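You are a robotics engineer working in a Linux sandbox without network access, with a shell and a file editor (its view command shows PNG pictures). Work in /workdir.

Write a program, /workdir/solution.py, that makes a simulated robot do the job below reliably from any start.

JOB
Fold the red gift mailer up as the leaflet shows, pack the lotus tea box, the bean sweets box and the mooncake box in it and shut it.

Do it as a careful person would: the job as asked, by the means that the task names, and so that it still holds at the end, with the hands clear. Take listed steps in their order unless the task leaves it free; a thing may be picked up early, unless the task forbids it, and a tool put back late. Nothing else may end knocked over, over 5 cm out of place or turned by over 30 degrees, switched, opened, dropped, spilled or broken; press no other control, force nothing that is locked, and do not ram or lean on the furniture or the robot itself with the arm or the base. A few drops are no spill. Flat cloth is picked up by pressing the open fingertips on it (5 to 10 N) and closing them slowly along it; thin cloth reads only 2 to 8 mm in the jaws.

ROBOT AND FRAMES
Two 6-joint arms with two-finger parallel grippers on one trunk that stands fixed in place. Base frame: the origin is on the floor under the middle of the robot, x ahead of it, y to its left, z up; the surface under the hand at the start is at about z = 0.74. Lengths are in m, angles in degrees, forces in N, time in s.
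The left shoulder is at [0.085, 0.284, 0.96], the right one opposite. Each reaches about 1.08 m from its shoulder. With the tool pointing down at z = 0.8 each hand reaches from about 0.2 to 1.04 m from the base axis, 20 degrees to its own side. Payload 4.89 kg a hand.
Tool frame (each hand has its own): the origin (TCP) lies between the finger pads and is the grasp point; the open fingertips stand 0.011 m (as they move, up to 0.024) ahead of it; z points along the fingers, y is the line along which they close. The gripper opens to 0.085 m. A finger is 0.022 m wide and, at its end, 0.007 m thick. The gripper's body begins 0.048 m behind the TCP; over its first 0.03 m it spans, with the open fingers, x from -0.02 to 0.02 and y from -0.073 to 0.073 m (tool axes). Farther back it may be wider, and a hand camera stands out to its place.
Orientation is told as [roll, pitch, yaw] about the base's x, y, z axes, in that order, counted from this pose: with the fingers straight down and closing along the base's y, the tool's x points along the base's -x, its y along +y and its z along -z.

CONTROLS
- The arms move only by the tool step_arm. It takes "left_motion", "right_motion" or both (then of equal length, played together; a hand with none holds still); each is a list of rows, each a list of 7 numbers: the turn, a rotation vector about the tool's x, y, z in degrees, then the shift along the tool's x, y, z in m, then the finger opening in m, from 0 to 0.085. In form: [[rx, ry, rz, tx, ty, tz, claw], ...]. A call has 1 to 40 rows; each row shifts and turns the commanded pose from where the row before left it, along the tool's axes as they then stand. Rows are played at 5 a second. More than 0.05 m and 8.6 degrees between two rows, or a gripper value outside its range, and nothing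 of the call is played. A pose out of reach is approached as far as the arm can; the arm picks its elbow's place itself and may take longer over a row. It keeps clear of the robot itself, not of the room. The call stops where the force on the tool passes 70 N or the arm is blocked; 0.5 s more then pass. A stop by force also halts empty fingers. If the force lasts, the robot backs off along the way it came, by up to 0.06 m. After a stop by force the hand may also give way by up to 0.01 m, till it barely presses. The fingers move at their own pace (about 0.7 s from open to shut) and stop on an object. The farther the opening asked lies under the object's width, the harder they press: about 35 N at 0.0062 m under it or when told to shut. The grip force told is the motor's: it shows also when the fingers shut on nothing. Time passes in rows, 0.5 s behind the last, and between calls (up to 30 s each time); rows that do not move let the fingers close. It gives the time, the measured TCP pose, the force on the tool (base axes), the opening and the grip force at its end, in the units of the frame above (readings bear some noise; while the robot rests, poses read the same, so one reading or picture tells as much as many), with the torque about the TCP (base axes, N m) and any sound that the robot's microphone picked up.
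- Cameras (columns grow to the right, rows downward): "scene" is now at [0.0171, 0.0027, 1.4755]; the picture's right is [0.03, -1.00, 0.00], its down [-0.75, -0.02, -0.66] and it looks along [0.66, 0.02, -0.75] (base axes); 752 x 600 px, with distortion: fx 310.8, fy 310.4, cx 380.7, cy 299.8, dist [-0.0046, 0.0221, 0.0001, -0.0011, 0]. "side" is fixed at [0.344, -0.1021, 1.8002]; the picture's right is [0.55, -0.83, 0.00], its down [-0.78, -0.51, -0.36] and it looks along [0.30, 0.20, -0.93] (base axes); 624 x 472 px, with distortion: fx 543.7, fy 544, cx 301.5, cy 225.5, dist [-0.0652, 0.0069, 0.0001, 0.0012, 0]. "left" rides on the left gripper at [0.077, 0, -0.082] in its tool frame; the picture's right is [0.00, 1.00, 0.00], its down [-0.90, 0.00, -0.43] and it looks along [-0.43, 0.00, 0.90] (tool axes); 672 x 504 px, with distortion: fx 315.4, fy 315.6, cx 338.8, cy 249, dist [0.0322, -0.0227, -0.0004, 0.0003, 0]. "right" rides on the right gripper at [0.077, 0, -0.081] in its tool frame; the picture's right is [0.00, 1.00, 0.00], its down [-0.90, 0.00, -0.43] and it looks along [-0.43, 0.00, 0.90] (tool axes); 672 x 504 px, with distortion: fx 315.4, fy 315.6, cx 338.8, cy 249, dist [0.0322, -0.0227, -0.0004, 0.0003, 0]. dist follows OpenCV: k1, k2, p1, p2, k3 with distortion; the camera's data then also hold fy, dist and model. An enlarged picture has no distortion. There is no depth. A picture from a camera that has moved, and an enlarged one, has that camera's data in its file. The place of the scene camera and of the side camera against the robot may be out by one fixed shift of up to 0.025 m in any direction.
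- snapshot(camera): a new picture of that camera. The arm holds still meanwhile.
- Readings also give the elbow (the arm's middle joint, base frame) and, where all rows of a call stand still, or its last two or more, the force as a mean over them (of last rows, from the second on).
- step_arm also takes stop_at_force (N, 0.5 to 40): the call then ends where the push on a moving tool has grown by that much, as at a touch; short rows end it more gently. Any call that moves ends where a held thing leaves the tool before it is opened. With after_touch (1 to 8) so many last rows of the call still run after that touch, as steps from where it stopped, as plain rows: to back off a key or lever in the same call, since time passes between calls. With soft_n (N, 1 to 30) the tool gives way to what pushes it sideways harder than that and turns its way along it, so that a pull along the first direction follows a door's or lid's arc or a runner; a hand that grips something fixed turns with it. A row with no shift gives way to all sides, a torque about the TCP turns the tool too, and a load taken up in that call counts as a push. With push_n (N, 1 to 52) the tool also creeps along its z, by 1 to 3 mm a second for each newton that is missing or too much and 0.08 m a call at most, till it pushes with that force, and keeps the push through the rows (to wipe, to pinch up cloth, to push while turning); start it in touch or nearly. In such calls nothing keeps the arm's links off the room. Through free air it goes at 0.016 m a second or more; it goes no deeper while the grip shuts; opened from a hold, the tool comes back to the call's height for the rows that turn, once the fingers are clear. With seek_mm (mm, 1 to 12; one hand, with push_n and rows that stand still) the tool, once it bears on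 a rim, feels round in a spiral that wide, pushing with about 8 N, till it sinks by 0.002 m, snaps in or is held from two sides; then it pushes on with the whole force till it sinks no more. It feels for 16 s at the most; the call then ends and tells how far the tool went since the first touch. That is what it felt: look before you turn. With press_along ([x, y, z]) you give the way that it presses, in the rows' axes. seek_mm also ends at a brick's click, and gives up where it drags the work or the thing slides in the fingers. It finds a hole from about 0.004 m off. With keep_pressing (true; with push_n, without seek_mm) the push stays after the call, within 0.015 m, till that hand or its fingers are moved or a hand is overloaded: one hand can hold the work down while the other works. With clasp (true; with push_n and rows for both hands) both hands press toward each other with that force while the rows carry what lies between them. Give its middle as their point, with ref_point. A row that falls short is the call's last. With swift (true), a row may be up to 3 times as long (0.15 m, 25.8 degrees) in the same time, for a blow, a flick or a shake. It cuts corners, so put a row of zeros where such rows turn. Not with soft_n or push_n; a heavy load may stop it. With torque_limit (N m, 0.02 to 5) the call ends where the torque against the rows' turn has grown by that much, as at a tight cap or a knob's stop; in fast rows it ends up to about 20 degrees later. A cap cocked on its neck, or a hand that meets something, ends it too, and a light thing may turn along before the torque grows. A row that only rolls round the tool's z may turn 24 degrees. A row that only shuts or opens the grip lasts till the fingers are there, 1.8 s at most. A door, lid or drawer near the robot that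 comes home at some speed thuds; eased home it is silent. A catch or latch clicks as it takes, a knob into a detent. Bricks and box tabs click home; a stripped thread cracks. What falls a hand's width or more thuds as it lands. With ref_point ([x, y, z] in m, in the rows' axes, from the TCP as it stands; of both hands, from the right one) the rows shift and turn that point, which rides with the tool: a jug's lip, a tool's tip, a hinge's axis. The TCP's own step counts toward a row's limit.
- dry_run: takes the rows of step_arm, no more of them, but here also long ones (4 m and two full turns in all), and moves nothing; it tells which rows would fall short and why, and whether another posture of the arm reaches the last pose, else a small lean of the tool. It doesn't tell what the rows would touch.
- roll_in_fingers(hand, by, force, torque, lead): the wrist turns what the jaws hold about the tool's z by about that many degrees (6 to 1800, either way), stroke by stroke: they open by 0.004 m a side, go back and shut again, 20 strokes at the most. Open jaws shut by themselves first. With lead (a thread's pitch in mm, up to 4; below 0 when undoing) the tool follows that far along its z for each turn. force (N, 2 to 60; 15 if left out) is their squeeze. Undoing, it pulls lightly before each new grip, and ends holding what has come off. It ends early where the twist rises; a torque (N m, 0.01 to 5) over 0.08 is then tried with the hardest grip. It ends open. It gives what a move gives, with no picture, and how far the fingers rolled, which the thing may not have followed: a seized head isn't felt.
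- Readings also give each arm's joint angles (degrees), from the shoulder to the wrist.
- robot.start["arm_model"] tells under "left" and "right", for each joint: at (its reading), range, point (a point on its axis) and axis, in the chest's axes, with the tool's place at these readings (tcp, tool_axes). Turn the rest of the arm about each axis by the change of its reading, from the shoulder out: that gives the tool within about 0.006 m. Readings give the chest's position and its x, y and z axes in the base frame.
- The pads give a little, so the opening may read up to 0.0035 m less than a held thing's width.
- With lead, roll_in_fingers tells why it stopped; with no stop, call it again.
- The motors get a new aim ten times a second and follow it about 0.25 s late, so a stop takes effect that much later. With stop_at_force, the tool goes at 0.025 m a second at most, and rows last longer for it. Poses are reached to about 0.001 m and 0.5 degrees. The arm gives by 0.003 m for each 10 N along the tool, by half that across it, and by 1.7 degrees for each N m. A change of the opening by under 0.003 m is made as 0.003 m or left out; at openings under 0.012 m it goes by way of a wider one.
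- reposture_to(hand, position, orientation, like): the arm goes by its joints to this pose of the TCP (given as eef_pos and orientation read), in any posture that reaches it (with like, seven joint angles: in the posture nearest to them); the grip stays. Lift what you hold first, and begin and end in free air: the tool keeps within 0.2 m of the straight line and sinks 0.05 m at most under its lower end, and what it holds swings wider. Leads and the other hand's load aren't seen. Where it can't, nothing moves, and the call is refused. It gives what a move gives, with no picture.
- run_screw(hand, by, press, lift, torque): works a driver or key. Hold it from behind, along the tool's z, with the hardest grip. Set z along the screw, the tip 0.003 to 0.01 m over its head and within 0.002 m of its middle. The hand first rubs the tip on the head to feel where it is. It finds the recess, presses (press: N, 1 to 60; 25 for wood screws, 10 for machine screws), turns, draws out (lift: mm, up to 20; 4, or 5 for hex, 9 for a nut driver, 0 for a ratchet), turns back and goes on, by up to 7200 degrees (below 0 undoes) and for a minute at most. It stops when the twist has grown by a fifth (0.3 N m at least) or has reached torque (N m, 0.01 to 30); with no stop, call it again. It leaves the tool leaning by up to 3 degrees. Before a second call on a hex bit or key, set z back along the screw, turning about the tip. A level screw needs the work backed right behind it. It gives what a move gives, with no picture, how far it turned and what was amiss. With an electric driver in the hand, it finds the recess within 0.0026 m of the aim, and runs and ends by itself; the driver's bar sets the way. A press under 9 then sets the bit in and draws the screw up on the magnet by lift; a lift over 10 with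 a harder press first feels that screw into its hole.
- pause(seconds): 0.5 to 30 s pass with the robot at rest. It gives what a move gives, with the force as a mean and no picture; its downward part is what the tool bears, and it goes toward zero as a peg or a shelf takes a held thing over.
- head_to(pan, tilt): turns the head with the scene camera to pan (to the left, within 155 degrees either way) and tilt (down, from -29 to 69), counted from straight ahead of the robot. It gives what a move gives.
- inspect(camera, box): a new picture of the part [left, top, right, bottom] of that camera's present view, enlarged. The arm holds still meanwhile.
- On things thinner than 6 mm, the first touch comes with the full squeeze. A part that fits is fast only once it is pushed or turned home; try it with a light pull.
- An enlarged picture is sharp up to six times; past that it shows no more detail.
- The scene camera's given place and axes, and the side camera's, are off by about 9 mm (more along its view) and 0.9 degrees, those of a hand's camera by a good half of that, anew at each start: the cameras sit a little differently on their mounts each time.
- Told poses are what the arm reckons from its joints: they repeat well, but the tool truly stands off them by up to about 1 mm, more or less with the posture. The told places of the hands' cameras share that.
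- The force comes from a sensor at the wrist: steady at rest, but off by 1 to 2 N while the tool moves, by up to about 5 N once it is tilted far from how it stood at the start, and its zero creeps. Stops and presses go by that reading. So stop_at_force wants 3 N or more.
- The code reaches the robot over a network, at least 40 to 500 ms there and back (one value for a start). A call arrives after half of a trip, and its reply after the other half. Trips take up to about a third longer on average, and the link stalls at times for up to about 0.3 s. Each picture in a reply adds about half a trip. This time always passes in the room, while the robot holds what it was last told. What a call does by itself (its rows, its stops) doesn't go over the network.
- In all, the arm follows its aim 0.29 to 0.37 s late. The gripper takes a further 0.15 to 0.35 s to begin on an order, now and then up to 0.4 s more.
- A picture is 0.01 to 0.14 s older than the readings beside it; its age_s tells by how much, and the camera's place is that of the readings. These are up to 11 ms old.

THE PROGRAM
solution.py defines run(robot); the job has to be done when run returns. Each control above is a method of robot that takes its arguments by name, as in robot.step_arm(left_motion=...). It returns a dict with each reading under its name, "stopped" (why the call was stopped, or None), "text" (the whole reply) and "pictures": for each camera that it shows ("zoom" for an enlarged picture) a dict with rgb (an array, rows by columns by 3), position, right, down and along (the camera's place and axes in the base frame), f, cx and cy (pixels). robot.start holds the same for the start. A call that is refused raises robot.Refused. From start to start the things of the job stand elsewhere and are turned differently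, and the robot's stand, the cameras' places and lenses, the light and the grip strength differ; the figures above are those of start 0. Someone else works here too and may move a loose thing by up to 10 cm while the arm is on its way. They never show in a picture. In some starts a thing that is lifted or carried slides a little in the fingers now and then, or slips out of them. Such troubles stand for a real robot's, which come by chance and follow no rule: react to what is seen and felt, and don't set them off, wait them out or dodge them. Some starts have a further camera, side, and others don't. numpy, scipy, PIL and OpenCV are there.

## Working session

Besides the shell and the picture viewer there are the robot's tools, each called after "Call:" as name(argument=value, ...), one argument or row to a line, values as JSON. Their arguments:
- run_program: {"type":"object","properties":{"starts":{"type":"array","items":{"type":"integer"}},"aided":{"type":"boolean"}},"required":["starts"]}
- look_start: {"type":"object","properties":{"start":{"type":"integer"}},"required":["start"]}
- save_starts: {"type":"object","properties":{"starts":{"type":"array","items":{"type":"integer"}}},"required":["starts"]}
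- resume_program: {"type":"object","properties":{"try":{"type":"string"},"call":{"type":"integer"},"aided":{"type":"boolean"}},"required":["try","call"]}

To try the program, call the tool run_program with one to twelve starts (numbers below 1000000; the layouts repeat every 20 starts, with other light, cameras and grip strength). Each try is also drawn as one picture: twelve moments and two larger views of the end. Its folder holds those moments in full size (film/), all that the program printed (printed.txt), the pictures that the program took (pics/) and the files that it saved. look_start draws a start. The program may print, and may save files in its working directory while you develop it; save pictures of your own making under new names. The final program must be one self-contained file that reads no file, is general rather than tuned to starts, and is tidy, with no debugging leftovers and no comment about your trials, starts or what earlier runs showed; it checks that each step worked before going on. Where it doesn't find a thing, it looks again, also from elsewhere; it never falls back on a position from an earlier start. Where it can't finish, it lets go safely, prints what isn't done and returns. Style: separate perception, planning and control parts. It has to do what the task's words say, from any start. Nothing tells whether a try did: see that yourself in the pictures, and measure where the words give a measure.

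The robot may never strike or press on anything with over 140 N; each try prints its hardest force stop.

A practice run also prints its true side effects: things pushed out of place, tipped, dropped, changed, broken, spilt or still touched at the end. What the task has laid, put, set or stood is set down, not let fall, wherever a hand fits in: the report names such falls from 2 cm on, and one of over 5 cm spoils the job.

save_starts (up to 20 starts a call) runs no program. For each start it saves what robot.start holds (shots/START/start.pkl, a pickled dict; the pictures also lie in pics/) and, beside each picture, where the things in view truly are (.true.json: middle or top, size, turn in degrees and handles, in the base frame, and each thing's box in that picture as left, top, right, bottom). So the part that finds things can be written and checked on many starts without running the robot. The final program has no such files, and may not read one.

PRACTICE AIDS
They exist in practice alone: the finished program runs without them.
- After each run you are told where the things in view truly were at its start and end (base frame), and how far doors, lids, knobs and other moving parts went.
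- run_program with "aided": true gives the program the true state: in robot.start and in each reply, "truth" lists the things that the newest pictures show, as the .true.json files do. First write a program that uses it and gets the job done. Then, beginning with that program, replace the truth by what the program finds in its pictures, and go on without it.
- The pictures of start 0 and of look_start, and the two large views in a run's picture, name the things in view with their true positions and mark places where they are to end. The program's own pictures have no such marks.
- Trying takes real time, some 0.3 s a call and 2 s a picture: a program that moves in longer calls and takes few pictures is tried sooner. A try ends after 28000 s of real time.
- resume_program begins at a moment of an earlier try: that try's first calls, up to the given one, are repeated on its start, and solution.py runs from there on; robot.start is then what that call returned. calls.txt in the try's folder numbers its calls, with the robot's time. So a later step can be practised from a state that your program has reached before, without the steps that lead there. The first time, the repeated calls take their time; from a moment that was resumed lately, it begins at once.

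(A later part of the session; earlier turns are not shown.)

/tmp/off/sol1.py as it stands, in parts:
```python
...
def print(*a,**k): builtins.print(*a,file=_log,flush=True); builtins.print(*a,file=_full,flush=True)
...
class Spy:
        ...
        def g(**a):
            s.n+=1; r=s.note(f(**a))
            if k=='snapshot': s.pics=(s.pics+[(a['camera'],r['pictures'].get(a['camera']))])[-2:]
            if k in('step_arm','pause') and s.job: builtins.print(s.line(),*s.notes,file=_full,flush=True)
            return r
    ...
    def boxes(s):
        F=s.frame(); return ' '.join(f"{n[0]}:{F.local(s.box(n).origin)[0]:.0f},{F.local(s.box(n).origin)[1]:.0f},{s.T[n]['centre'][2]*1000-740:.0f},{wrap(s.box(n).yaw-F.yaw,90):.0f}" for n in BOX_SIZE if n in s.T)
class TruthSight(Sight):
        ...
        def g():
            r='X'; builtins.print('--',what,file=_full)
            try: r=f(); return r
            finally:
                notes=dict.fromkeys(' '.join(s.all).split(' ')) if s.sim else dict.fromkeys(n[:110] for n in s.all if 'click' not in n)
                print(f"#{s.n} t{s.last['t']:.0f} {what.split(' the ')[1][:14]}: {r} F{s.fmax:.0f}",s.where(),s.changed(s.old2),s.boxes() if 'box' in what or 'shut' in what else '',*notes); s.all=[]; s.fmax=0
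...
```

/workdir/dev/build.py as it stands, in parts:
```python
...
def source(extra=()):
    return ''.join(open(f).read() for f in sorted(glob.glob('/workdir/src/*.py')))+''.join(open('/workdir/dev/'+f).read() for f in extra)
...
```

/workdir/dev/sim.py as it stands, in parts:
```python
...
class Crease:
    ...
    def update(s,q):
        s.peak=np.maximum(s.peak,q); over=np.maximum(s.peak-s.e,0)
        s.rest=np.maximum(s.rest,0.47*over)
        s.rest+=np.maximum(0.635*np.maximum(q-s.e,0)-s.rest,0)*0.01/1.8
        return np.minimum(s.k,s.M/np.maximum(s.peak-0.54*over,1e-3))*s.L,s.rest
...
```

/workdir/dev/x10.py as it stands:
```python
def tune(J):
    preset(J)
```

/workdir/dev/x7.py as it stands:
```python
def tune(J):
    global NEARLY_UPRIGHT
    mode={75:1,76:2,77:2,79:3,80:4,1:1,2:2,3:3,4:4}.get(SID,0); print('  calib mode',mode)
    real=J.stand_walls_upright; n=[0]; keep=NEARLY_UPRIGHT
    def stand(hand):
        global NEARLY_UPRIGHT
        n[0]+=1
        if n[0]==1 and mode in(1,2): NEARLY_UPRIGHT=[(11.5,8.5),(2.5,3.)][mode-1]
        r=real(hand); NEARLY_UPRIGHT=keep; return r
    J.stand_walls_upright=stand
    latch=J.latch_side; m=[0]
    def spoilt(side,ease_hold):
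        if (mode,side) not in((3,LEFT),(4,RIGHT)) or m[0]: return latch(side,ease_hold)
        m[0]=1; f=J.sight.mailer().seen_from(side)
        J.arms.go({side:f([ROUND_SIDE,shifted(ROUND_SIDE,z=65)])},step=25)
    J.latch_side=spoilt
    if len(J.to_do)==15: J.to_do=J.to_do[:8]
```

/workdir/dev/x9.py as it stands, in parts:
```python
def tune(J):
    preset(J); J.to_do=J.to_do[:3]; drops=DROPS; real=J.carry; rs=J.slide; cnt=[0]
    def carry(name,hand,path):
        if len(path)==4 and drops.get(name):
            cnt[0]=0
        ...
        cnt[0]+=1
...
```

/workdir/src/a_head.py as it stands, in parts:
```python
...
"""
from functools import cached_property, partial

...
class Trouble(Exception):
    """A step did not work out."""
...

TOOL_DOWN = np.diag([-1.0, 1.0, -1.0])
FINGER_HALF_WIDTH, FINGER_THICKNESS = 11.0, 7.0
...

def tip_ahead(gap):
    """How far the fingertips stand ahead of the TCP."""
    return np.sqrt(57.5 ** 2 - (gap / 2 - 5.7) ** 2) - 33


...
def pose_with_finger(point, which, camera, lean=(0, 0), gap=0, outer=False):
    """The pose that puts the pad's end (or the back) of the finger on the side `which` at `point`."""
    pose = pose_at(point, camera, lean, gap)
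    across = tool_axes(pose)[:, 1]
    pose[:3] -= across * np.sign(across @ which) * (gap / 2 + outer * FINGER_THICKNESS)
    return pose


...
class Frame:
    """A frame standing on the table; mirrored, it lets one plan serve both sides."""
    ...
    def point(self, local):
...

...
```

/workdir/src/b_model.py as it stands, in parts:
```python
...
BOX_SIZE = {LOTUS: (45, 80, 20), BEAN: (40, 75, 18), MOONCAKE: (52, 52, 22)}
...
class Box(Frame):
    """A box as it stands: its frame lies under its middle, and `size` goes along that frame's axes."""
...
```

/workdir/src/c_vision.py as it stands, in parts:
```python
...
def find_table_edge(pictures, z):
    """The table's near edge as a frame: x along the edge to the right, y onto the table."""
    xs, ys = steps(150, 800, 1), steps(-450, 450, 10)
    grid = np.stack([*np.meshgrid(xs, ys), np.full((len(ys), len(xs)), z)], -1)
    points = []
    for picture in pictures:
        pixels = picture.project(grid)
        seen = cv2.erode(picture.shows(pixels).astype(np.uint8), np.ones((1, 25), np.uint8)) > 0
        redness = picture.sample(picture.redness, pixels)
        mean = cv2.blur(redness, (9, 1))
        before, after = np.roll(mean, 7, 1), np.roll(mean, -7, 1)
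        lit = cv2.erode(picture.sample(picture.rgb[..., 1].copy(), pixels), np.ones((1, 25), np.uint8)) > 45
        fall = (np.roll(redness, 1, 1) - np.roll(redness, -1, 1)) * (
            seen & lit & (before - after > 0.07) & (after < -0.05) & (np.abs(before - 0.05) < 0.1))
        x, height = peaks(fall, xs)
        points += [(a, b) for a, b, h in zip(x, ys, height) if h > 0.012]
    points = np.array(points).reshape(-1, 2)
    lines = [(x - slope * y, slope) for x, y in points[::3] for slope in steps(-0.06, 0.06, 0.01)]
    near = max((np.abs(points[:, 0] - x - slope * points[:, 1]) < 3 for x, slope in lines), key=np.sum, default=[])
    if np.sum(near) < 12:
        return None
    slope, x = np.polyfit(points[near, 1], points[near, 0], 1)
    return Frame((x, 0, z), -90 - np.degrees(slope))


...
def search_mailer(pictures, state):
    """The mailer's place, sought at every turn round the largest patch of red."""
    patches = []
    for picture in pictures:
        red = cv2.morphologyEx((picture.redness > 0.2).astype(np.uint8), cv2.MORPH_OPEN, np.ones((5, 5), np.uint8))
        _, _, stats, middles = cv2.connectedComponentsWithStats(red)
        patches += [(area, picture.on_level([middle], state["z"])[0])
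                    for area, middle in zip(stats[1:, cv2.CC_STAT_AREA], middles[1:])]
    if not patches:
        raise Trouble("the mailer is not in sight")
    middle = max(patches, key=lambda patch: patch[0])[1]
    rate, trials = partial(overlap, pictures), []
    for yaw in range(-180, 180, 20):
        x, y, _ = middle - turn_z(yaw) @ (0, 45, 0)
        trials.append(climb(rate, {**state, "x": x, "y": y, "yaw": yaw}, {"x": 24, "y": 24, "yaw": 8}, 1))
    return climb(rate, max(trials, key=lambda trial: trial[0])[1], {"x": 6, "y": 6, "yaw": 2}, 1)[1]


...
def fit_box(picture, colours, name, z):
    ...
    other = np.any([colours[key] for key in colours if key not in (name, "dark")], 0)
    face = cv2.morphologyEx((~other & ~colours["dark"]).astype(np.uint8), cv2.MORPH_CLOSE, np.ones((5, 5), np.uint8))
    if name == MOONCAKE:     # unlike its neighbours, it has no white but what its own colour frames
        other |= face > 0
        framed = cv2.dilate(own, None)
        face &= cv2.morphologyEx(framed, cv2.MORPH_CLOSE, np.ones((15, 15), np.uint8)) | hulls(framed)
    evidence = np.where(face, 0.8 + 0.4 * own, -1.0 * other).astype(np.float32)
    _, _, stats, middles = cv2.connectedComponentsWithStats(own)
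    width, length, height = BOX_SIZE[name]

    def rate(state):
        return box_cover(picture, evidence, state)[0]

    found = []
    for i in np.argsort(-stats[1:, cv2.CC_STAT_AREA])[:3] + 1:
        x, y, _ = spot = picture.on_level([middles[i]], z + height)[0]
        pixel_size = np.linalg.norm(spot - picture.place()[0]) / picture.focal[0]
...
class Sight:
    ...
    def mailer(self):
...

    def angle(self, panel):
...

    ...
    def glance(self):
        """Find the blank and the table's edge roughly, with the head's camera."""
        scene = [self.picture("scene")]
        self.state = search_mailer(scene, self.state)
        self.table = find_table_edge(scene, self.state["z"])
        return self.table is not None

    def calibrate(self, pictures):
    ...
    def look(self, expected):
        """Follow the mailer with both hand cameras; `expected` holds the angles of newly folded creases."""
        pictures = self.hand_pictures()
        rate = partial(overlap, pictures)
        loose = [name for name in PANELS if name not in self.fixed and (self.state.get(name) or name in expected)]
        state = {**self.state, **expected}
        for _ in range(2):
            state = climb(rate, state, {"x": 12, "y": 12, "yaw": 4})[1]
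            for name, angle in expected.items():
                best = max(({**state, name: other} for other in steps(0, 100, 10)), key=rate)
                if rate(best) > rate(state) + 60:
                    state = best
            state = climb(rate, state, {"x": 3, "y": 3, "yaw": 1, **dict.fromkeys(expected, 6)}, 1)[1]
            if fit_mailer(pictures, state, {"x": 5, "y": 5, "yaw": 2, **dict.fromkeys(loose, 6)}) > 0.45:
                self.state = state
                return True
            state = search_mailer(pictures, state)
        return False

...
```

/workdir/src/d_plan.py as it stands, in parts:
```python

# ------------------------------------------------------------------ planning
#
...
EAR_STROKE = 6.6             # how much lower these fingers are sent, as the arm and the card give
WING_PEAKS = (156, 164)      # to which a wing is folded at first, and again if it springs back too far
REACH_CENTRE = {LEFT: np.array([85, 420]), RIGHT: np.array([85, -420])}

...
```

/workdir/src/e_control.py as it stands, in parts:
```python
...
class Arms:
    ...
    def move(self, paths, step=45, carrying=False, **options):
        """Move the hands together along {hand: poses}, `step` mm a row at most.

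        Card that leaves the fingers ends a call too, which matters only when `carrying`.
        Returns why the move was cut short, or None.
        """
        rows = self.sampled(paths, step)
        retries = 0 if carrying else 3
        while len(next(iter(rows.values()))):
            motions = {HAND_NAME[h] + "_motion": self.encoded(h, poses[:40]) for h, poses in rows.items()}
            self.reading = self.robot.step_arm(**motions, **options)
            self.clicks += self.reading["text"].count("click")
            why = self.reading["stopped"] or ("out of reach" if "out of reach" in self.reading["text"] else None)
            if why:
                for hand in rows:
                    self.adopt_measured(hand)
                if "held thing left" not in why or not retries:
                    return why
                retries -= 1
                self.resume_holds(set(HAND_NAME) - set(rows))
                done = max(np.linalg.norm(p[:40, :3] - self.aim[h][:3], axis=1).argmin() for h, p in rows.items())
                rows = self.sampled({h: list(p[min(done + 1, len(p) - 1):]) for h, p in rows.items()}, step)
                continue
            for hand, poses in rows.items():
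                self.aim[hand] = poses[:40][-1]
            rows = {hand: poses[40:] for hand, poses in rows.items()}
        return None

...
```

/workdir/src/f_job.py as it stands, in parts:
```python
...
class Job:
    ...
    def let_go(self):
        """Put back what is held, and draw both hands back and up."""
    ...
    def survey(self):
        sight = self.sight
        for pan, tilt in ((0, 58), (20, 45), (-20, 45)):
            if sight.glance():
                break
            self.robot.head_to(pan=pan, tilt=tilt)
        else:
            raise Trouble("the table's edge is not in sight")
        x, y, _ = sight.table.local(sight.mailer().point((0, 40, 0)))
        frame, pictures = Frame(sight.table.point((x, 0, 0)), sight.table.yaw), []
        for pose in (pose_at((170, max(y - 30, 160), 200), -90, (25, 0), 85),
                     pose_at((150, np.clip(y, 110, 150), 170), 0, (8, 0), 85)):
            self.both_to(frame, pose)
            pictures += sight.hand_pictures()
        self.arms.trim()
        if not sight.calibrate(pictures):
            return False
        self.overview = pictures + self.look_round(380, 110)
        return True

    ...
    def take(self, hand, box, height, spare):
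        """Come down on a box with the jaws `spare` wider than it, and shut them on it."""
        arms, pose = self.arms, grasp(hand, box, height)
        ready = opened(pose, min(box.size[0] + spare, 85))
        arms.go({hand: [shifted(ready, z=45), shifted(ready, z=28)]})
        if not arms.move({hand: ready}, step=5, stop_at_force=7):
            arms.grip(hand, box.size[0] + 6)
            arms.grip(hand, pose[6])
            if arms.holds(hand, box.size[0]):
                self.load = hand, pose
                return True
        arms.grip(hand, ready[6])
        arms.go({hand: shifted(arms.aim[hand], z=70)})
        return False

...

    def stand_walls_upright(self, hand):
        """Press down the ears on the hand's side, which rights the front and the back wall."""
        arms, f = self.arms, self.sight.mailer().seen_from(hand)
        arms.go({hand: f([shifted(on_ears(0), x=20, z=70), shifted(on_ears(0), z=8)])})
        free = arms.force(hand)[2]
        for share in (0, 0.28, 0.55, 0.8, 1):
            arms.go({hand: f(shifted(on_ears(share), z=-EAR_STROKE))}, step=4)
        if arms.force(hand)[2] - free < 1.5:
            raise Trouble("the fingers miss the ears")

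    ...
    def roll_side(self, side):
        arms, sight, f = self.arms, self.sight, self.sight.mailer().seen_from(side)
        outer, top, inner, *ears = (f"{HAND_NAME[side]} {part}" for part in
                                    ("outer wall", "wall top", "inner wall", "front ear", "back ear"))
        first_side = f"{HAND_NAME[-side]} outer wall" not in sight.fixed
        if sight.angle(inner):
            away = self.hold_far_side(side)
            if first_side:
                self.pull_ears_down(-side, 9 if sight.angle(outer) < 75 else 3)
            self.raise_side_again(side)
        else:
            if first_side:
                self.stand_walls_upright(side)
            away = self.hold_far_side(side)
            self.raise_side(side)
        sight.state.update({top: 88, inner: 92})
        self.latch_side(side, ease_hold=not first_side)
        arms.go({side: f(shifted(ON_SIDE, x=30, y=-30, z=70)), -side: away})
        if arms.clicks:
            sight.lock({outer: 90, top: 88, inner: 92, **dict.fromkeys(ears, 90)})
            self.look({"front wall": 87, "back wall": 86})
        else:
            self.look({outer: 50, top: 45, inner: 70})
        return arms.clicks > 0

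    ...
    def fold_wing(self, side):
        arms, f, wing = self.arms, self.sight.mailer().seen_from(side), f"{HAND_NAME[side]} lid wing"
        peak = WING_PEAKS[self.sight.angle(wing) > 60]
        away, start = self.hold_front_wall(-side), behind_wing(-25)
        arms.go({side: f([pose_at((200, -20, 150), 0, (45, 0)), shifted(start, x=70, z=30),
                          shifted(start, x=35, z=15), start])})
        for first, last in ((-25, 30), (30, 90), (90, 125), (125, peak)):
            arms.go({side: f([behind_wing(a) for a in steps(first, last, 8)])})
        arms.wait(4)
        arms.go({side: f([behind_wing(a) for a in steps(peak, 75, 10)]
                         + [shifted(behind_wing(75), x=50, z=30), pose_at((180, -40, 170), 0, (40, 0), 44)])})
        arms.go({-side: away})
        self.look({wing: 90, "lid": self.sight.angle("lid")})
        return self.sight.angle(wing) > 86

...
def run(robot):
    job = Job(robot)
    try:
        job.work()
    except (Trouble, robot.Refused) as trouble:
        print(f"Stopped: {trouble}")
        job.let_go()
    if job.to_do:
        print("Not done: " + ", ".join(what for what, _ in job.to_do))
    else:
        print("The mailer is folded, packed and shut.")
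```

View /workdir/runs/047_start142/film.png

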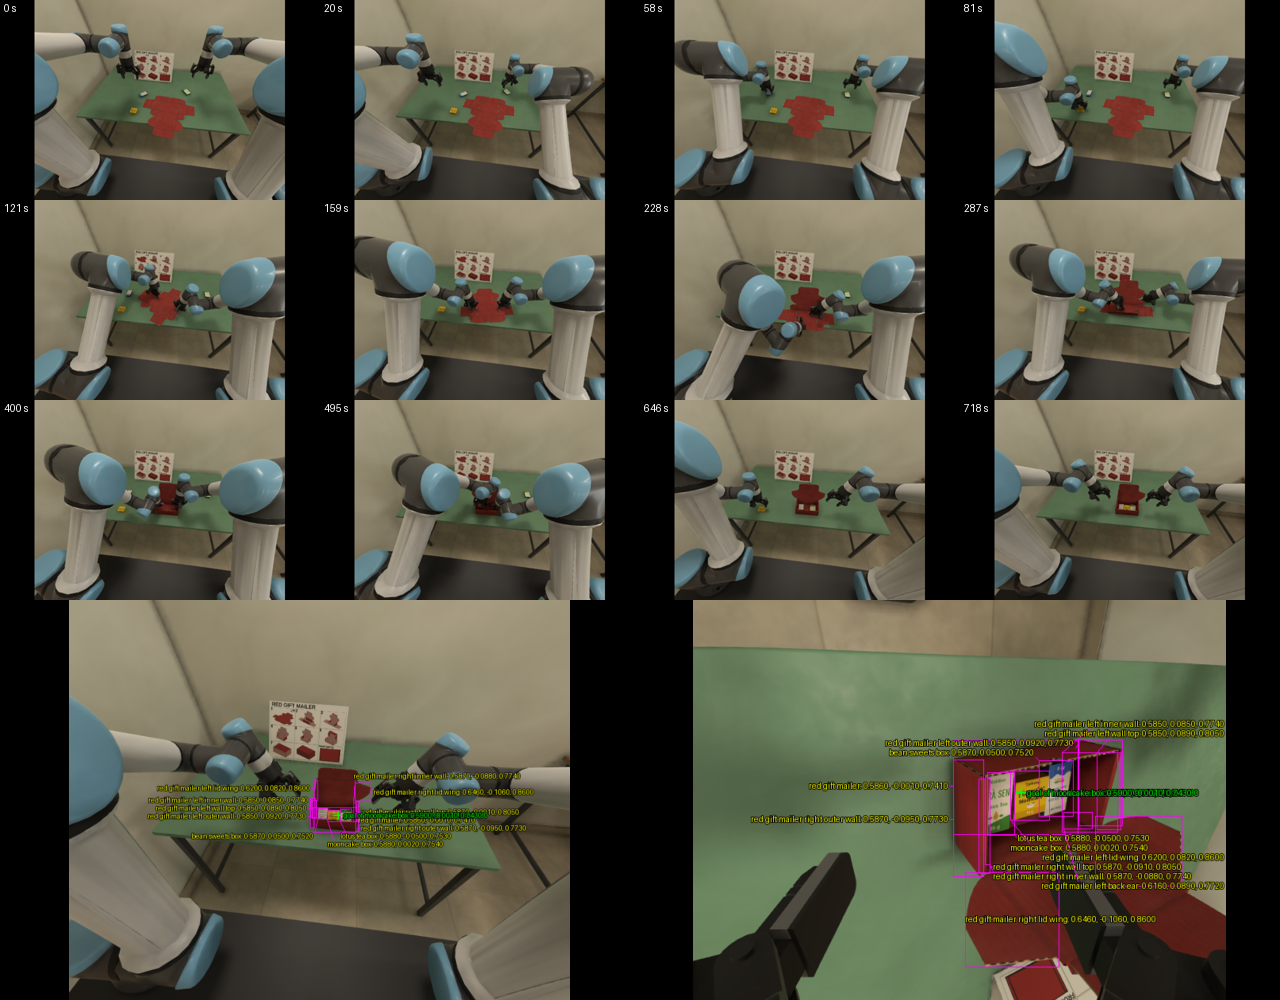

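```bash
cd /workdir; wc -l dev/sim.py dev/st.py dev/x7.py dev/x9.py dev/x10.py dev/bt.py; sed -n 1,200p dev/sim.py | cut -c1-230; cat dev/st.py | cut -c1-200; grep -n "outer=\|outer)" src/*.py
```

```text
  313 dev/sim.py
   30 dev/st.py
   17 dev/x7.py
   14 dev/x9.py
    2 dev/x10.py
   23 dev/bt.py
  399 total
"""My own rough MuJoCo stand-in of mailer + two hands, for checking motions offline."""
import numpy as np, mujoco, pickle, json, glob, cv2, time
from scipy.spatial.transform import Rotation as Rot
from scipy.spatial import ConvexHull
R0=np.diag([-1.,1,-1])
T=2.9
def mir(p): return [(-x,y) for x,y in p]
def sym(p): return p+mir(p)[::-1]
EAR=[(90,59.9),(139,59.9),(143,63),(143,101.5),(117,116),(90,118)]
WING=[(82,123),(92,124.5),(103,130),(114,139),(125,152),(136.5,169),(136.5,204),(83,223),(82,223)]
# name: parent, pivot, axis, polygons, crease length
PAN={'base':(None,(0,0),None,[sym([(93.3,-56.6),(93.3,56.6)])],0),
 'front wall':('base',(0,-56.6),(-1,0),[[(11,-56.6),(91.4,-56.6),(91.4,-119.5),(11,-119.5)],[(-11,-56.6),(-91.4,-56.6),(-91.4,-119.5),(-11,-119.5)],sym([(11,-56.6),(11,-109)])],183),
 'back wall':('base',(0,56.6),(1,0),[sym([(91.4,56.6),(91.4,119.7)])],183),
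 'lid':('back wall',(0,119.7),(1,0),[sym([(82,119.7),(82,229.4)])],166),
 'tuck flap':('lid',(0,229.4),(1,0),[sym([(78,229.4),(78,264),(76.3,272.7),(71.6,279.9),(64.4,284.6),(56,286.3)])],156)}
for s,n in ((1,'right'),(-1,'left')):
    f=lambda p,sy=1:[(s*x,sy*y) for x,y in p]
    PAN[n+' front ear']=('front wall',(s*90,-88),(0,-s),[f(EAR,-1)],59)
    PAN[n+' back ear']=('back wall',(s*90,88),(0,-s),[f(EAR)],59)
    PAN[n+' outer wall']=('base',(s*93.3,0),(0,-s),[f([(93.3,-56.6),(97,-58),(156.2,-58),(156.2,58),(97,58),(93.3,56.6)])],113)
    PAN[n+' wall top']=(n+' outer wall',(s*156.2,0),(0,-s),[f([(156.2,-54.3),(163.1,-54),(163.1,54),(156.2,54.3)])],108)
    PAN[n+' inner wall']=(n+' wall top',(s*163.1,0),(0,-s),[f([(163.1,-54),(224.3,-51),(224.3,51),(163.1,54)])],108)
    PAN[n+' lid wing']=('lid',(s*82,173),(0,-s),[f(WING)],100)
BOX={'lotus tea box':(.045,.08,.02),'bean sweets box':(.04,.075,.018),'mooncake box':(.052,.052,.022)}
EDGE=[.475,.343,.415,.525,.435,.365,.465,.445,.335,.455,.385,.405,.52,.405,.325,.375,.405,.555,.415,.475]
def tipz(w): return 0.011+np.sqrt(0.0575**2-(w/2-0.0057)**2)-0.044
def sp(v): return ' '.join(f'{x:.6f}' for x in np.ravel(v))
class Chain:
    def __init__(s,m,chest):
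        k=[0,1,3,4,5,6]
        s.at=np.radians(m['at'])[k]; s.rng=np.radians(m['range'])[k]; s.pt=np.array(m['point'])[k]+chest
        s.ax=np.array(m['axis'])[k]; s.ax/=np.linalg.norm(s.ax,axis=1)[:,None]
        s.p=np.array(m['tcp'])+chest; u,_,v=np.linalg.svd(np.array(m['tool_axes']).T); s.R=u@v
        s.K=[np.array([[0,-a[2],a[1]],[a[2],0,-a[0]],[-a[1],a[0],0]]) for a in s.ax]; s.K2=[k@k for k in s.K]
    def fk(s,q):
        R=np.eye(3); t=np.zeros(3); P=[];A=[]; d=q-s.at
        for i in range(6):
            P.append(R@s.pt[i]+t); A.append(R@s.ax[i])
            r=np.eye(3)+np.sin(d[i])*s.K[i]+(1-np.cos(d[i]))*s.K2[i]
            t=t+R@(s.pt[i]-r@s.pt[i]); R=R@r
        return R@s.p+t,R@s.R,np.array(P),np.array(A)
    def ik(s,q,p,R,n=30):
        for _ in range(n):
            p0,Rr,P,A=s.fk(q); e=np.r_[p-p0,0.3*Rot.from_matrix(R@Rr.T).as_rotvec()]
            if np.linalg.norm(e)<2e-5: break
            J=np.vstack([np.cross(A,p0-P).T,0.3*A.T]); dq=J.T@np.linalg.solve(J@J.T+1e-5*np.eye(6),e)
            q=np.clip(q+dq*min(1,0.3/np.abs(dq).max()),s.rng[:,0],s.rng[:,1])
        return q,np.linalg.norm(e)
    def capsules(s,q):
        p,R,P,A=s.fk(q); z=R[:,2]
        w3=p-0.2422*z; w2=w3-A[4]*((w3-P[4])@A[4]); lat=A[1]*np.sign(A[1]@(P[3]-w2))
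        sh=P[0]+lat*0.0; el=P[2]-lat*((P[2]-P[3])@lat)
        return [(np.array([P[0][0],P[0][1],.96])-lat*.135,el-lat*.135,.058),(el,P[3],.042),(P[3]+lat*.02,w2-lat*.02,.042),(w2-A[4]*.02*np.sign(A[4]@(w3-w2)),w3,.042),(w3-z*.02,w3+z*.07,.042)]
def hand_xml(h,p,R):
    q=sp(np.roll(Rot.from_matrix(R).as_quat(),1))
    c='class="hand"'
    x=f'''<body name="{h}_m" mocap="true" pos="{sp(p)}" quat="{q}"/>
    <body name="{h}" pos="{sp(p)}" quat="{q}" gravcomp="1"><freejoint/><inertial pos="0 0 -0.05" mass="2" diaginertia="0.02 0.02 0.02"/>
    <geom {c} name="{h}_palm" type="box" size="0.02 0.036 0.012" pos="0 0 -0.072"/>
    <geom {c} name="{h}_body" type="box" size="0.03 0.042 0.016" pos="0 0 -0.096"/>
    <geom {c} name="{h}_cyl" type="cylinder" size="0.039 0.045" pos="0 0 -0.15"/>
    <geom {c} name="{h}_cam" type="box" size="0.021 0.021 0.014" pos="0.082 0 -0.092" euler="0 -25.5 0"/>
    <geom {c} name="{h}_brk" type="box" size="0.03 0.012 0.004" pos="0.06 0 -0.115"/>'''
    for s in (1,-1):
        a0=np.degrees(np.arctan2(.037,.044))
        x+=f'''<body pos="0 {s*.0132} -0.0775" gravcomp="1"><joint name="{h}_l{s}" axis="{s} 0 0" armature="0.002" damping="0.1"/><inertial pos="0 0 0" mass="0.02" diaginertia="1e-5 1e-5 1e-5"/>
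        <geom {c} name="{h}_link{s}" type="box" size="0.0195 0.005 0.033" pos="0 {s*.0185} 0.022" euler="{-s*a0} 0 0"/>
        <body pos="0 {s*.037} 0.044" gravcomp="1"><joint name="{h}_f{s}" axis="{s} 0 0" armature="0.002" damping="0.1"/><inertial pos="0 0 0" mass="0.02" diaginertia="1e-5 1e-5 1e-5"/>
        <geom {c} name="{h}_pad{s}" type="box" size="0.011 0.0035 0.01875" pos="0 {-s*.0042} 0.02575" friction="0.7"/>
        <geom {c} name="{h}_fol{s}" type="mesh" mesh="fol{s}"/></body></body>
        <body pos="0 {s*.0306} -0.0835" gravcomp="1"><joint name="{h}_d{s}" axis="{s} 0 0" armature="0.002" damping="0.1"/><inertial pos="0 0 0" mass="0.02" diaginertia="1e-5 1e-5 1e-5"/>
        <geom {c} name="{h}_drv{s}" type="box" size="0.01 0.02 0.006" pos="0 {s*.016} -0.002"/>
        <geom {c} name="{h}_cpl{s}" type="box" size="0.009 0.006 0.028" pos="0 {s*.0345} 0.02" euler="{-s*7} 0 0"/></body>'''
    return x+'</body>'
class Crease:
    k=4.3; M=1.15; e=np.radians(11.3)
    def __init__(s,L): s.L=L; s.rest=np.zeros(len(L)); s.peak=np.zeros(len(L))
    def update(s,q):
        s.peak=np.maximum(s.peak,q); over=np.maximum(s.peak-s.e,0)
        s.rest=np.maximum(s.rest,0.47*over)
        s.rest+=np.maximum(0.635*np.maximum(q-s.e,0)-s.rest,0)*0.01/1.8
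        return np.minimum(s.k,s.M/np.maximum(s.peak-0.54*over,1e-3))*s.L,s.rest
class Sim:
    class Refused(Exception): pass
    def __init__(s,start=18,pose=None,angles=None,edge=None,boxes=None,crease=Crease,mu=0.33,seed=0,noise=0.0003,lag=0.15,arms=True):
        s.rs=np.random.default_rng(seed); s.noise=noise; s.lag=lag; s.arms=arms
        d=pickle.load(open(f'/workdir/shots/{start}/start.pkl','rb')); Tr={}
        for f in glob.glob(f'/workdir/shots/{start}/pics/*.true.json'):
            for t in json.load(open(f))['things']: Tr[t['name']]=t
        s.edge=edge or EDGE[start%20]; m=Tr['red gift mailer']; pose=pose or (*m['centre'][:2],m['yaw'])
        meshes=''
        for sg in (1,-1):
            v=[(x,sg*y,z) for x,y,z in [(a*w,y,z) for a in(1,-1) for w,y,z in [(.011,-.001,.04),(.011,.004,.012),(.0135,.024,-.005),(.0135,.02,-.013),(.0135,-.005,-.005),(.011,-.005,.007)]]]
            meshes+=f'<mesh name="fol{sg}" vertex="{sp(v)}"/>'
        def body(n):
            nonlocal meshes
            par,pv,ax,polys,L=PAN[n]; x=''
            if par: x=f'<body name="{n}" pos="{sp(np.r_[np.subtract(pv,PAN[par][1]),0]/1000)}"><joint name="{n}" axis="{ax[0]} {ax[1]} 0" armature="2e-5" damping="0.002" stiffness="0.5" range="-5 175" solreflimit="0.01 1" friction
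            else: x=f'<body name="{n}" pos="{pose[0]} {pose[1]} {0.74+T/2000}" euler="0 0 {pose[2]}"><joint type="free" name="base" armature="1e-5"/>'
            for i,p in enumerate(polys):
                v=np.array([(a-pv[0],b-pv[1],z) for a,b in p for z in(-T/2,T/2)])/1000
                meshes+=f'<mesh name="{n}{i}" vertex="{sp(v)}"/>'
                x+=f'<geom name="{n}{i}" type="mesh" mesh="{n}{i}" density="170" friction="{mu}"/>'
            return x+''.join(body(c) for c in PAN if PAN[c][0]==n)+'</body>'
        X=body('base')
        for n,z in BOX.items():
            t=Tr[n] if boxes is None else dict(centre=(*boxes[n][:2],.74+z[2]/2),yaw=boxes[n][2]); X+=f'<body name="{n}" pos="{sp(t["centre"])}" euler="0 0 {t["yaw"]}"><freejoint/><geom name="{n}" type="box" size="{sp(np.array(z)/
        s.ch={};s.q={};s.cmd={};eq='';act=''
        for h in('left','right'):
            s.ch[h]=Chain(d['arm_model'][h],np.array([0,0,.96])); s.q[h]=s.ch[h].at.copy()
            p,R,_,_=s.ch[h].fk(s.q[h]); s.cmd[h]=[p,R,0.085]; X+=hand_xml(h,p,R)
            eq+=f'<weld name="{h}" body1="{h}_m" body2="{h}" solref="-825 -57" solimp="0.5 0.5 0.001" torquescale="2"/>'
            for sg in(1,-1):
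                e='solref="0.004 1" solimp="0.99 0.99 0.001"'
                eq+=f'<joint joint1="{h}_f{sg}" joint2="{h}_l{sg}" polycoef="0 -1 0 0 0" {e}/><joint joint1="{h}_d{sg}" joint2="{h}_l{sg}" polycoef="0 1 0 0 0" {e}/>'
            eq+=f'<joint joint1="{h}_l1" joint2="{h}_l-1" polycoef="0 1 0 0 0" {e}/>'
            act+=f'<position joint="{h}_l1" kp="60" forcerange="-3.5 3.5"/>'
        ex=''.join(f'<exclude body1="{a} outer wall" body2="{b} wall"/>' for a in('left','right') for b in('front','back'))+''.join(f'<exclude body1="{a} inner wall" body2="base"/>' for a in('left','right'))
        xml=f'''<mujoco><compiler angle="degree"/><option timestep="0.002" cone="elliptic" impratio="10" integrator="implicitfast"/>
        <default><geom solref="0.004 1" solimp="0.98 0.995 0.0005"/><default class="hand"><geom friction="0.5" mass="0" contype="2" conaffinity="1"/></default></default>
        <asset>{meshes}</asset><worldbody><geom name="table" type="box" size="0.4 0.7 0.0125" pos="{s.edge+0.4} 0 0.7275" friction="{mu}"/><geom name="platform" type="box" size="0.1 0.5 0.02" pos="0.06 0 0.78" contype="0" conaffin
        <contact>{ex}</contact><equality>{eq}</equality><actuator>{act}</actuator></mujoco>'''
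        s.m=m=mujoco.MjModel.from_xml_string(xml); s.d=mujoco.MjData(m)
        s.names=[n for n in PAN if n!='base']; s.j=np.array([m.joint(n).id for n in s.names]); s.qa=m.jnt_qposadr[s.j]; s.va=m.jnt_dofadr[s.j]
        s.cr=crease(np.array([PAN[n][4] for n in s.names])/1000); s.cr.names=s.names
        for n,a in (angles or {}).items():
            i=s.names.index(n); s.d.qpos[s.qa[i]]=s.cr.rest[i]=np.radians(a); s.cr.peak[i]=np.radians(a/.635+11.3)
        s.aim={h:[c[0].copy(),c[1].copy(),c[2]] for h,c in s.cmd.items()}
        s.hg={h:[g for g in range(m.ngeom) if m.geom(g).name.startswith(h+'_')] for h in s.cmd}
        s.own={g:h for h in s.hg for g in s.hg[h]}
        s.q3={}; s.locked={}; s.frames=[]; s.film=None; s.events=[]; s.touch={}; s.clear=(9,''); s.sounds=[]; s.hulls={}
        s.tick(0.05); s.start=s.read(); s.start['arm_model']=d['arm_model']; s.start['pictures']=d['pictures']
    def tick(s,dt):
        m,d=s.m,s.d
        for _ in range(max(1,round(dt/0.01))):
            for i,h in enumerate(('left','right')):
                a=s.aim[h]; d.mocap_pos[i]+=(a[0]-d.mocap_pos[i])*min(1,0.01/0.06)
                q=np.empty(4); mujoco.mju_mat2Quat(q,a[1].ravel()); q*=np.sign(q@d.mocap_quat[i]); q=d.mocap_quat[i]+(q-d.mocap_quat[i])/6; d.mocap_quat[i]=q/np.linalg.norm(q)
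                g=np.arctan2(.037,.044)-np.arcsin((a[2]/2-.0055)/.0575)
                d.ctrl[i]+=np.clip(g-d.ctrl[i],-0.0115,0.0115)
            k,r=s.cr.update(d.qpos[s.qa]); k=k.copy(); r=r.copy()
            for n in('left','right'):
                ii=[s.names.index(n+x) for x in(' outer wall',' wall top',' inner wall')]
                if n not in s.locked:
                    a=np.cumsum(d.qpos[s.qa[ii]]); x=93.3+np.array([62.9,6.9,61.5])@np.cos(a); z=np.array([62.9,6.9,61.5])@np.sin(a)
                    if abs(x-87)<2.0 and z<4 and abs(np.degrees(a[0])-90)<8: s.locked[n]=1; s.sounds.append('click'); s.events.append((round(d.time,1),n+' locked'))
                if n in s.locked: k[ii]=4; r[ii]=np.pi/2
            m.jnt_stiffness[s.j]=k; m.qpos_spring[s.qa]=r
            mujoco.mj_step(m,d,5)
        f6=np.zeros(6); s.F={h:np.zeros(3) for h in s.cmd}
        for i in range(d.ncon):
            c=d.contact[i]
            for g,o,sg in((c.geom1,c.geom2,-1),(c.geom2,c.geom1,1)):
                if g in s.own:
                    mujoco.mj_contactForce(m,d,i,f6); s.F[s.own[g]]+=sg*c.frame.reshape(3,3).T@f6[:3]
                    key=(m.geom(g).name.rstrip('-1'),m.geom(o).name.rstrip('012')); s.touch[key]=max(s.touch.get(key,0),round(float(f6[0]),1))
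        if s.film and d.time>=len(s.frames)*s.film: s.frames.append((d.time,d.qpos.copy(),{h:q.copy() for h,q in s.q.items()}))
    def gap(s):
        best=(9,'')
        for a in s.hg['left']:
            for b in s.hg['right']:
                if np.linalg.norm(s.d.geom_xpos[a]-s.d.geom_xpos[b])-s.m.geom_rbound[a]-s.m.geom_rbound[b]<0.03:
                    best=min(best,(mujoco.mj_geomDistance(s.m,s.d,a,b,0.05,None) or 9,s.m.geom(a).name+' '+s.m.geom(b).name))
        C={h:s.ch[h].capsules(s.q[h])+[(s.cmd[h][0]-s.cmd[h][1][:,2]*.16,s.cmd[h][0]-s.cmd[h][1][:,2]*.1,.04)] for h in s.cmd}
        u=np.linspace(0,1,12)[:,None]
        for i,(a,b,r) in enumerate(C['left']):
            for j,(c,e,r2) in enumerate(C['right']):
                if i==j==5: continue
                D=np.linalg.norm((a+(b-a)*u)[:,None]-(c+(e-c)*u)[None],axis=2).min()-r-r2
                best=min(best,(D,f'arm{i} arm{j}'))
        for h in C:
            for i,(a,b,r) in enumerate(C[h][1:]):
                P=a+(b-a)*u; best=min(best,(np.hypot(np.maximum(s.edge-P[:,0],0),np.maximum(P[:,2]-.74,0)).min()-r,f'{h} arm{i+1} table'))
        for h in s.hg:
            for g in s.hg[h]:
                if s.d.geom_xpos[g][0]<0.28: best=min(best,(mujoco.mj_geomDistance(s.m,s.d,g,s.m.geom("platform").id,0.05,None) or 9,s.m.geom(g).name+' platform'))
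            for i,(a,b,r) in enumerate(C[h][1:]):
                P=a+(b-a)*u; best=min(best,(np.hypot(np.maximum(P[:,0]-.16,0),np.maximum(P[:,2]-.80,0)).min()-r,f'{h} arm{i+1} platform'))
        return best
    def near(s):
        d,m=s.d,s.m
        if not hasattr(s,'pg'): s.pg=[g for g in range(m.ngeom) if g not in s.own and m.geom(g).name!='platform']; s.bg=[g for g in s.own if '_pad' not in m.geom(g).name and '_fol' not in m.geom(g).name and '_link' not in m.geom(g
        D=np.linalg.norm(d.geom_xpos[s.bg][:,None]-d.geom_xpos[s.pg][None],axis=2)-m.geom_rbound[s.bg][:,None]-m.geom_rbound[s.pg][None]
        for i,j in zip(*np.nonzero(D<0.006)):
            x=mujoco.mj_geomDistance(m,d,s.bg[i],s.pg[j],0.007,None)
            if x!=0 and x<0.006: k=m.geom(s.bg[i]).name.rstrip('-1')[0]+m.geom(s.bg[i]).name.rstrip('-1').split('_')[1]+'/'+m.geom(s.pg[j]).name.rstrip('012'); s.nr[k]=min(s.nr.get(k,9),round(x*1000))
    def read(s,stopped=None,notes=()):
        d,m=s.d,s.m; r={'stopped':stopped,'t':round(d.time,1),'pictures':{}}
        for h in s.cmd:
            b=d.body(h); R=b.xmat.reshape(3,3)
            r[h+'_eef_pos']=np.round(b.xpos,4).tolist(); r[h+'_orientation']=np.round(Rot.from_matrix(R@R0).as_euler('xyz',degrees=True),1).tolist()
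            r[h+'_wrist_force']=np.round(s.F[h]+s.rs.normal(size=3)*.15,1).tolist(); r[h+'_wrist_torque']=[0,0,0]
            r[h+'_width']=round(float(max(0,2*(.0055+.0575*np.sin(np.arctan2(.037,.044)-d.joint(h+'_l1').qpos[0])))),4)
            r[h+'_grip_force']=abs(float(d.actuator_force[int(h=='right')]))*10
            r[h+'_joint angles']=np.insert(np.degrees(s.q[h]),2,0).round(1).tolist()
        b=d.body('base'); R=b.xmat.reshape(3,3)
        tr=[dict(name='red gift mailer',centre=np.round(b.xpos,4).tolist(),yaw=round(float(np.degrees(np.arctan2(R[1,0],R[0,0]))),1),tilt=round(float(np.degrees(np.arccos(min(1,R[2,2])))),0))]
        for n in BOX:
            b=d.body(n); R=b.xmat.reshape(3,3); tr.append(dict(name=n,centre=np.round(b.xpos,4).tolist(),size=list(BOX[n]),yaw=float(np.degrees(np.arctan2(R[1,0],R[0,0])))))
"""run stages on the stand-in; states are cached by name"""
import sys,os,time,builtins,copy,traceback; sys.path.insert(0,'/workdir/dev')
from sim import *
from build import source
os.makedirs('/tmp/off',exist_ok=True); os.chdir('/tmp/off')
ED=dict(zip([1,5,8,14,10,13,15,16,18,2,4,6,7,9,11,0,12,19,3,17],[.33]*4+[.38]*5+[.43]*6+[.48]*3+[.53]*2))
def load(extra=('x_dev.py',),full=False):
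    G={'__name__':'sol'}; src=source(extra); f=f'/tmp/off/sol{os.getpid()%2}.py'; open(f,'w').write(src); exec(compile(src,f,'exec'),G); G['print']=lambda *a,**k:builtins.print(*a,flush=True)
    G['LID_HINGE'][1]+=2.5; G['BACKSTOP'][1]+=5; G['WING_PEAKS']=(160,164)
    if full: G['_full']=sys.stdout
    return G
FAR={'lotus tea box':(.62,-.45,0),'bean sweets box':(.62,.42,0),'mooncake box':(.74,.42,0)}
def new(edge=.415,y=0,yaw=-90,back=.027,**kw):
    kw.setdefault('boxes',FAR); S=Sim(18,pose=(edge+back,y,yaw),edge=edge,**kw); S.film=0.2; return S
def save(S,n): pickle.dump((S.edge,S.d.qpos.copy(),S.d.ctrl.copy(),S.d.mocap_pos.copy(),S.d.mocap_quat.copy(),S.cr.rest,S.cr.peak,S.cmd,S.aim,S.q,S.locked),open(f'/tmp/off/{n}.pkl','wb'))
def restore(n,**kw):
    e,q,c,mp,mq,r,p,cmd,aim,Q,lk=pickle.load(open(f'/tmp/off/{n}.pkl','rb')); S=new(e,**kw)
    S.d.qpos[:]=q; S.d.qvel[:]=0; S.d.ctrl[:]=c; S.d.mocap_pos[:]=mp; S.d.mocap_quat[:]=mq; S.cr.rest=r; S.cr.peak=p; S.cmd=cmd; S.aim=aim; S.q=Q; S.locked=lk
    S.tick(0.05); S.start={**S.start,**S.read()}; S.frames=[]; return S
def play(G,S,first=0,last=15,name=None):
    J=G['devjob'](S); J.sight.sync(); todo=J.to_do; J.robot.old2=J.robot.angles(); J.robot.old=J.robot.angles()
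    if first: J.overview=[0]; [J.sight.find_box(n,0) for n in BOX]
    if S.locked: J.sight.fixed={'x'}
    for i in range(first,last):
        J.to_do=[todo[i]]; J.work()
        if J.to_do: break
        if name: save(S,f'{name}{i+1}')
    return J
def sheet(S,times=None,n=6,cols=3,**kw):
    kw.setdefault('size',(420,340)); kw.setdefault('scale',800); kw.setdefault('az',200); kw.setdefault('el',25); kw.setdefault('centre',(S.edge+.04,0,.82)); S.sheet('/tmp/s.png',times=times,n=n,cols=
src/a_head.py:89:def pose_with_finger(point, which, camera, lean=(0, 0), gap=0, outer=False):
src/c_vision.py:194:        dip = (np.minimum(inner, outer) - (at(picture.redness, -0.7) + at(picture.redness, 0.7)) / 2) / 0.15
src/c_vision.py:195:        line = np.minimum(dip, 1 + dip / 10) * (np.minimum(inner, outer) > 0.2)
src/f_job.py:448:                self.pull_ears_down(-side, 9 if sight.angle(outer) < 75 else 3)
```

```bash
cd /workdir; python3 - <<'EOF'
def sub(p,old,new):
    s=open(p).read(); assert s.count(old)==1,(p,old); open(p,'w').write(s.replace(old,new))
sub('src/d_plan.py','''WING_PEAKS = (156, 164)      # to which a wing is folded at first, and again if it springs back too far
''','''WING_FOLD = 156              # the angle to which a wing is folded at first
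WING_REFOLD = 164            # and again, if it has sprung back too far
''')
sub('src/f_job.py','peak = WING_PEAKS[self.sight.angle(wing) > 60]','peak = WING_REFOLD if self.sight.angle(wing) > 60 else WING_FOLD')
sub('src/a_head.py','gap=0, outer=False):\n    """The pose that puts the pad\'s end (or the back) of the finger','gap=0):\n    """The pose that puts the pad\'s end of the finger')
sub('src/a_head.py','(gap / 2 + outer * FINGER_THICKNESS)','gap / 2')
sub('src/a_head.py','from functools import','from contextlib import suppress\nfrom functools import')
sub('src/f_job.py','''        print(f"Stopped: {trouble}")
        job.let_go()
''','''        print(f"Stopped: {trouble}")
        with suppress(Trouble, robot.Refused):
            job.let_go()
''')
sub('src/c_vision.py','''sought at every turn round the largest patch of red."""''','''sought at every turn round the largest patch of red; None if nothing is red."""''')
sub('src/c_vision.py','''        raise Trouble("the mailer is not in sight")
''','''        return None
''')
sub('src/c_vision.py','''        self.state = search_mailer(scene, self.state)
        self.table = find_table_edge(scene, self.state["z"])
        return self.table is not None
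''','''        state, table = search_mailer(scene, self.state), find_table_edge(scene, self.state["z"])
        if not (state and table):
            return False
        self.state, self.table = state, table
        return True
''')
sub('src/c_vision.py','''            state = search_mailer(pictures, state)
        return False''','''            state = search_mailer(pictures, state) or state
        return False''')
sub('src/f_job.py','''raise Trouble("the table's edge is not in sight")''','''raise Trouble("the mailer or the table's edge is not in sight")''')
sub('dev/st.py',"G['WING_PEAKS']=(160,164)","G['WING_FOLD']=160")
EOF
cat > dev/fuzz.py <<'EOF'
"""random-fault run of Job and Arms on a kinematic robot: looks for exceptions and unvisited lines"""
import sys,json,traceback,collections,time,numpy as np
from scipy.spatial.transform import Rotation as Rot
sys.path.insert(0,'/workdir/dev'); from build import source
src=source(); open('/tmp/fz.py','w').write(src); G={'__name__':'sol'}; exec(compile(src,'/tmp/fz.py','exec'),G); G['print']=lambda *a:None
globals().update({k:G[k] for k in('Frame','Box','BOX_SIZE','PANELS','Sight','TOOL_DOWN','Trouble')})
class Bot:
    class Refused(Exception): pass
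    def __init__(s,rs,p):
        s.rs,s.p,s.n=rs,p,0; s.c={h:[np.array([.6,y,.99]),TOOL_DOWN.copy(),.085] for h,y in(('left',.38),('right',-.17))}; s.start=s.read(None)
    def read(s,why,text=''):
        r={'stopped':why,'text':text,'pictures':{}}
        for h,(p,R,w) in s.c.items():
            r[h+'_eef_pos']=p.round(4).tolist(); r[h+'_orientation']=Rot.from_matrix(R@TOOL_DOWN).as_euler('xyz',degrees=True).round(1).tolist()
            f=np.clip((.7429-(p+R[:,2]*G['tip_ahead'](w*1000)/1000)[2])*2600,0,40)
            if sys._getframe(1) and s.inside('stand_walls_upright','latch_side'): f=s.boost
            r[h+'_wrist_force']=[0.,0.,float(f+(s.rs.random()<s.p/4)*s.rs.normal()*30)]
            r[h+'_width']=float(w+.0033*(s.rs.random()>s.p*3)); r[h+'_grip_force']=10.
        return r
    boost=0
    def inside(s,*names):
        f=sys._getframe(); st=[]
        while f: st.append(f); f=f.f_back
        for f in st:
            if f.f_code.co_name=='press': s.boost=f.f_locals['force'] if s.n%2 or 1 else 0; s.boost*=1; return any(g.f_code.co_name=='latch_side' for g in st)
            if f.f_code.co_name=='stand_walls_upright': s.boost=5*('share' in f.f_locals); return True
        s.boost=0; return False
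    def step_arm(s,**a):
        json.dumps(a); s.n+=1; assert s.n<20000,'endless'
        M={h:a[h+'_motion'] for h in s.c if h+'_motion' in a}; L={len(m) for m in M.values()}; assert len(L)==1 and 1<=min(L)<=40
        for m in M.values():
            m=np.array(m); assert np.isfinite(m).all(); assert np.linalg.norm(m[:,:3],axis=1).max()<=8.6,'turn'; assert np.linalg.norm(m[:,3:6],axis=1).max()<=.05,'shift'; assert 0<=m[:,6].min() and m[:,6].max()<=.085
        n=L.pop(); why=None; text='heard: click'*(s.rs.random()<.04)
        if s.rs.random()<s.p/2:
            why=s.rs.choice(['the held thing left the tool']*4+['force','']); n=s.rs.integers(n+1); why=str(why) or None; text='' if why else 'out of reach'
        if 'stop_at_force' in a and s.rs.random()<s.p*4: why='force'; n=s.rs.integers(n+1)
        if s.rs.random()<s.p/300: raise s.Refused('x')
        for h,m in M.items():
            c=s.c[h]
            for row in m[:n]: c[0]=c[0]+c[1]@row[3:6]; c[1]=c[1]@Rot.from_rotvec(row[:3],degrees=True).as_matrix(); c[2]=row[6]
        return s.read(why,text)
    def pause(s,**a): json.dumps(a); return s.read(None)
    head_to=pause
class Pic:
    pass
class Eyes(Sight):
    def bad(s,k=3): return s.robot.rs.random()<s.robot.p*k
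    def picture(s,c): return Pic()
    def glance(s):
        rs=s.robot.rs
        if s.bad(10): return False
        s.table=Frame((rs.uniform(330,530),0,740),np.float64(-90)); s.state.update(x=np.float64(s.table.origin[0]+200),y=np.float64(rs.normal()*60),yaw=np.float64(rs.uniform(-180,180))); return True
    def calibrate(s,p): return not s.bad()
    def look(s,e):
        if s.bad(): return False
        for k,v in e.items(): s.state[k]=np.float64(v-(s.robot.rs.uniform(0,60) if s.bad(10) else 0))
        return True
    def find_box(s,name,p):
        rs=s.robot.rs; b=s.boxes.get(name)
        if s.robot.c and b is not None and not s.bad(6) and not any(f.name=='park' and 'find_box' in f.line for f in traceback.extract_stack()): return b
        if s.bad(12): s.boxes[name]=None; return None
        w,l,h=BOX_SIZE[name]; side=rs.choice([-1,1])
        o=s.table.point((side*450,200,0)) if rs.random()<.6 else s.mailer().point((side*rs.uniform(0,330),rs.normal()*40,0))
        b=s.boxes[name]=Box(*o,np.float64(rs.uniform(0,180)),(h,l,w) if s.bad(8) else (w,l,h)); return b
    def packed_box(s,name,p):
        rs=s.robot.rs; x={'l':49,'b':-52,'m':0}[name[0]] if not s.bad(25) else rs.uniform(-40,40)
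        b=s.boxes[name]=None if s.bad(5) else Box(*s.mailer().point((x,0,3)),s.state['yaw'],BOX_SIZE[name]); return b
G['Sight']=Eyes; G['bare']=lambda *a:np.bool_(np.random.random()<.5)
hit=set()
mon=sys.monitoring; mon.use_tool_id(3,'c')
def line(code,n):
    if code.co_filename=='/tmp/fz.py': hit.add(n)
    return mon.DISABLE
mon.register_callback(3,mon.events.LINE,line); mon.set_events(3,mon.events.LINE)
err=collections.Counter(); t=time.time(); n=0; done=0
while time.time()-t<float(sys.argv[1]):
    rs=np.random.default_rng(n); n+=1; out=[]; G['print']=out.append
    try: G['run'](Bot(rs,rs.choice([.003,.01,.02,.04]))); done+='shut.' in out[-1]
    except Exception as e: err[repr(e)[:80]+' | '+' > '.join(f'{f.name}:{f.lineno}' for f in traceback.extract_tb(e.__traceback__)[2:])]+=1
print(n,'episodes',done,'done'); [print(v,k) for k,v in err.most_common(15)]
lines=src.split('\n'); first=next(i for i,l in enumerate(lines) if l.endswith('- planning'))
def walk(c):
    if c.co_name not in('<module>','Job','Arms'): yield from (l for _,_,l in c.co_lines() if l and l!=c.co_firstlineno)
    for k in c.co_consts:
        if hasattr(k,'co_lines'): yield from walk(k)
for l in sorted(set(walk(compile(src,'/tmp/fz.py','exec')))-hit):
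    if l>first: print('unvisited',l,lines[l-1].strip()[:100])
EOF
python3 --version; timeout 560 python3 dev/fuzz.py 420
```

```text
Python 3.13.15
397 episodes 259 done
unvisited 992 self.adopt_measured(hand)
unvisited 1333 raise Trouble(f"there is no free place for the {name}")
unvisited 1436 raise Trouble("the card does not follow the fingers")
unvisited 1502 raise Trouble("the fingers miss the ears")
```

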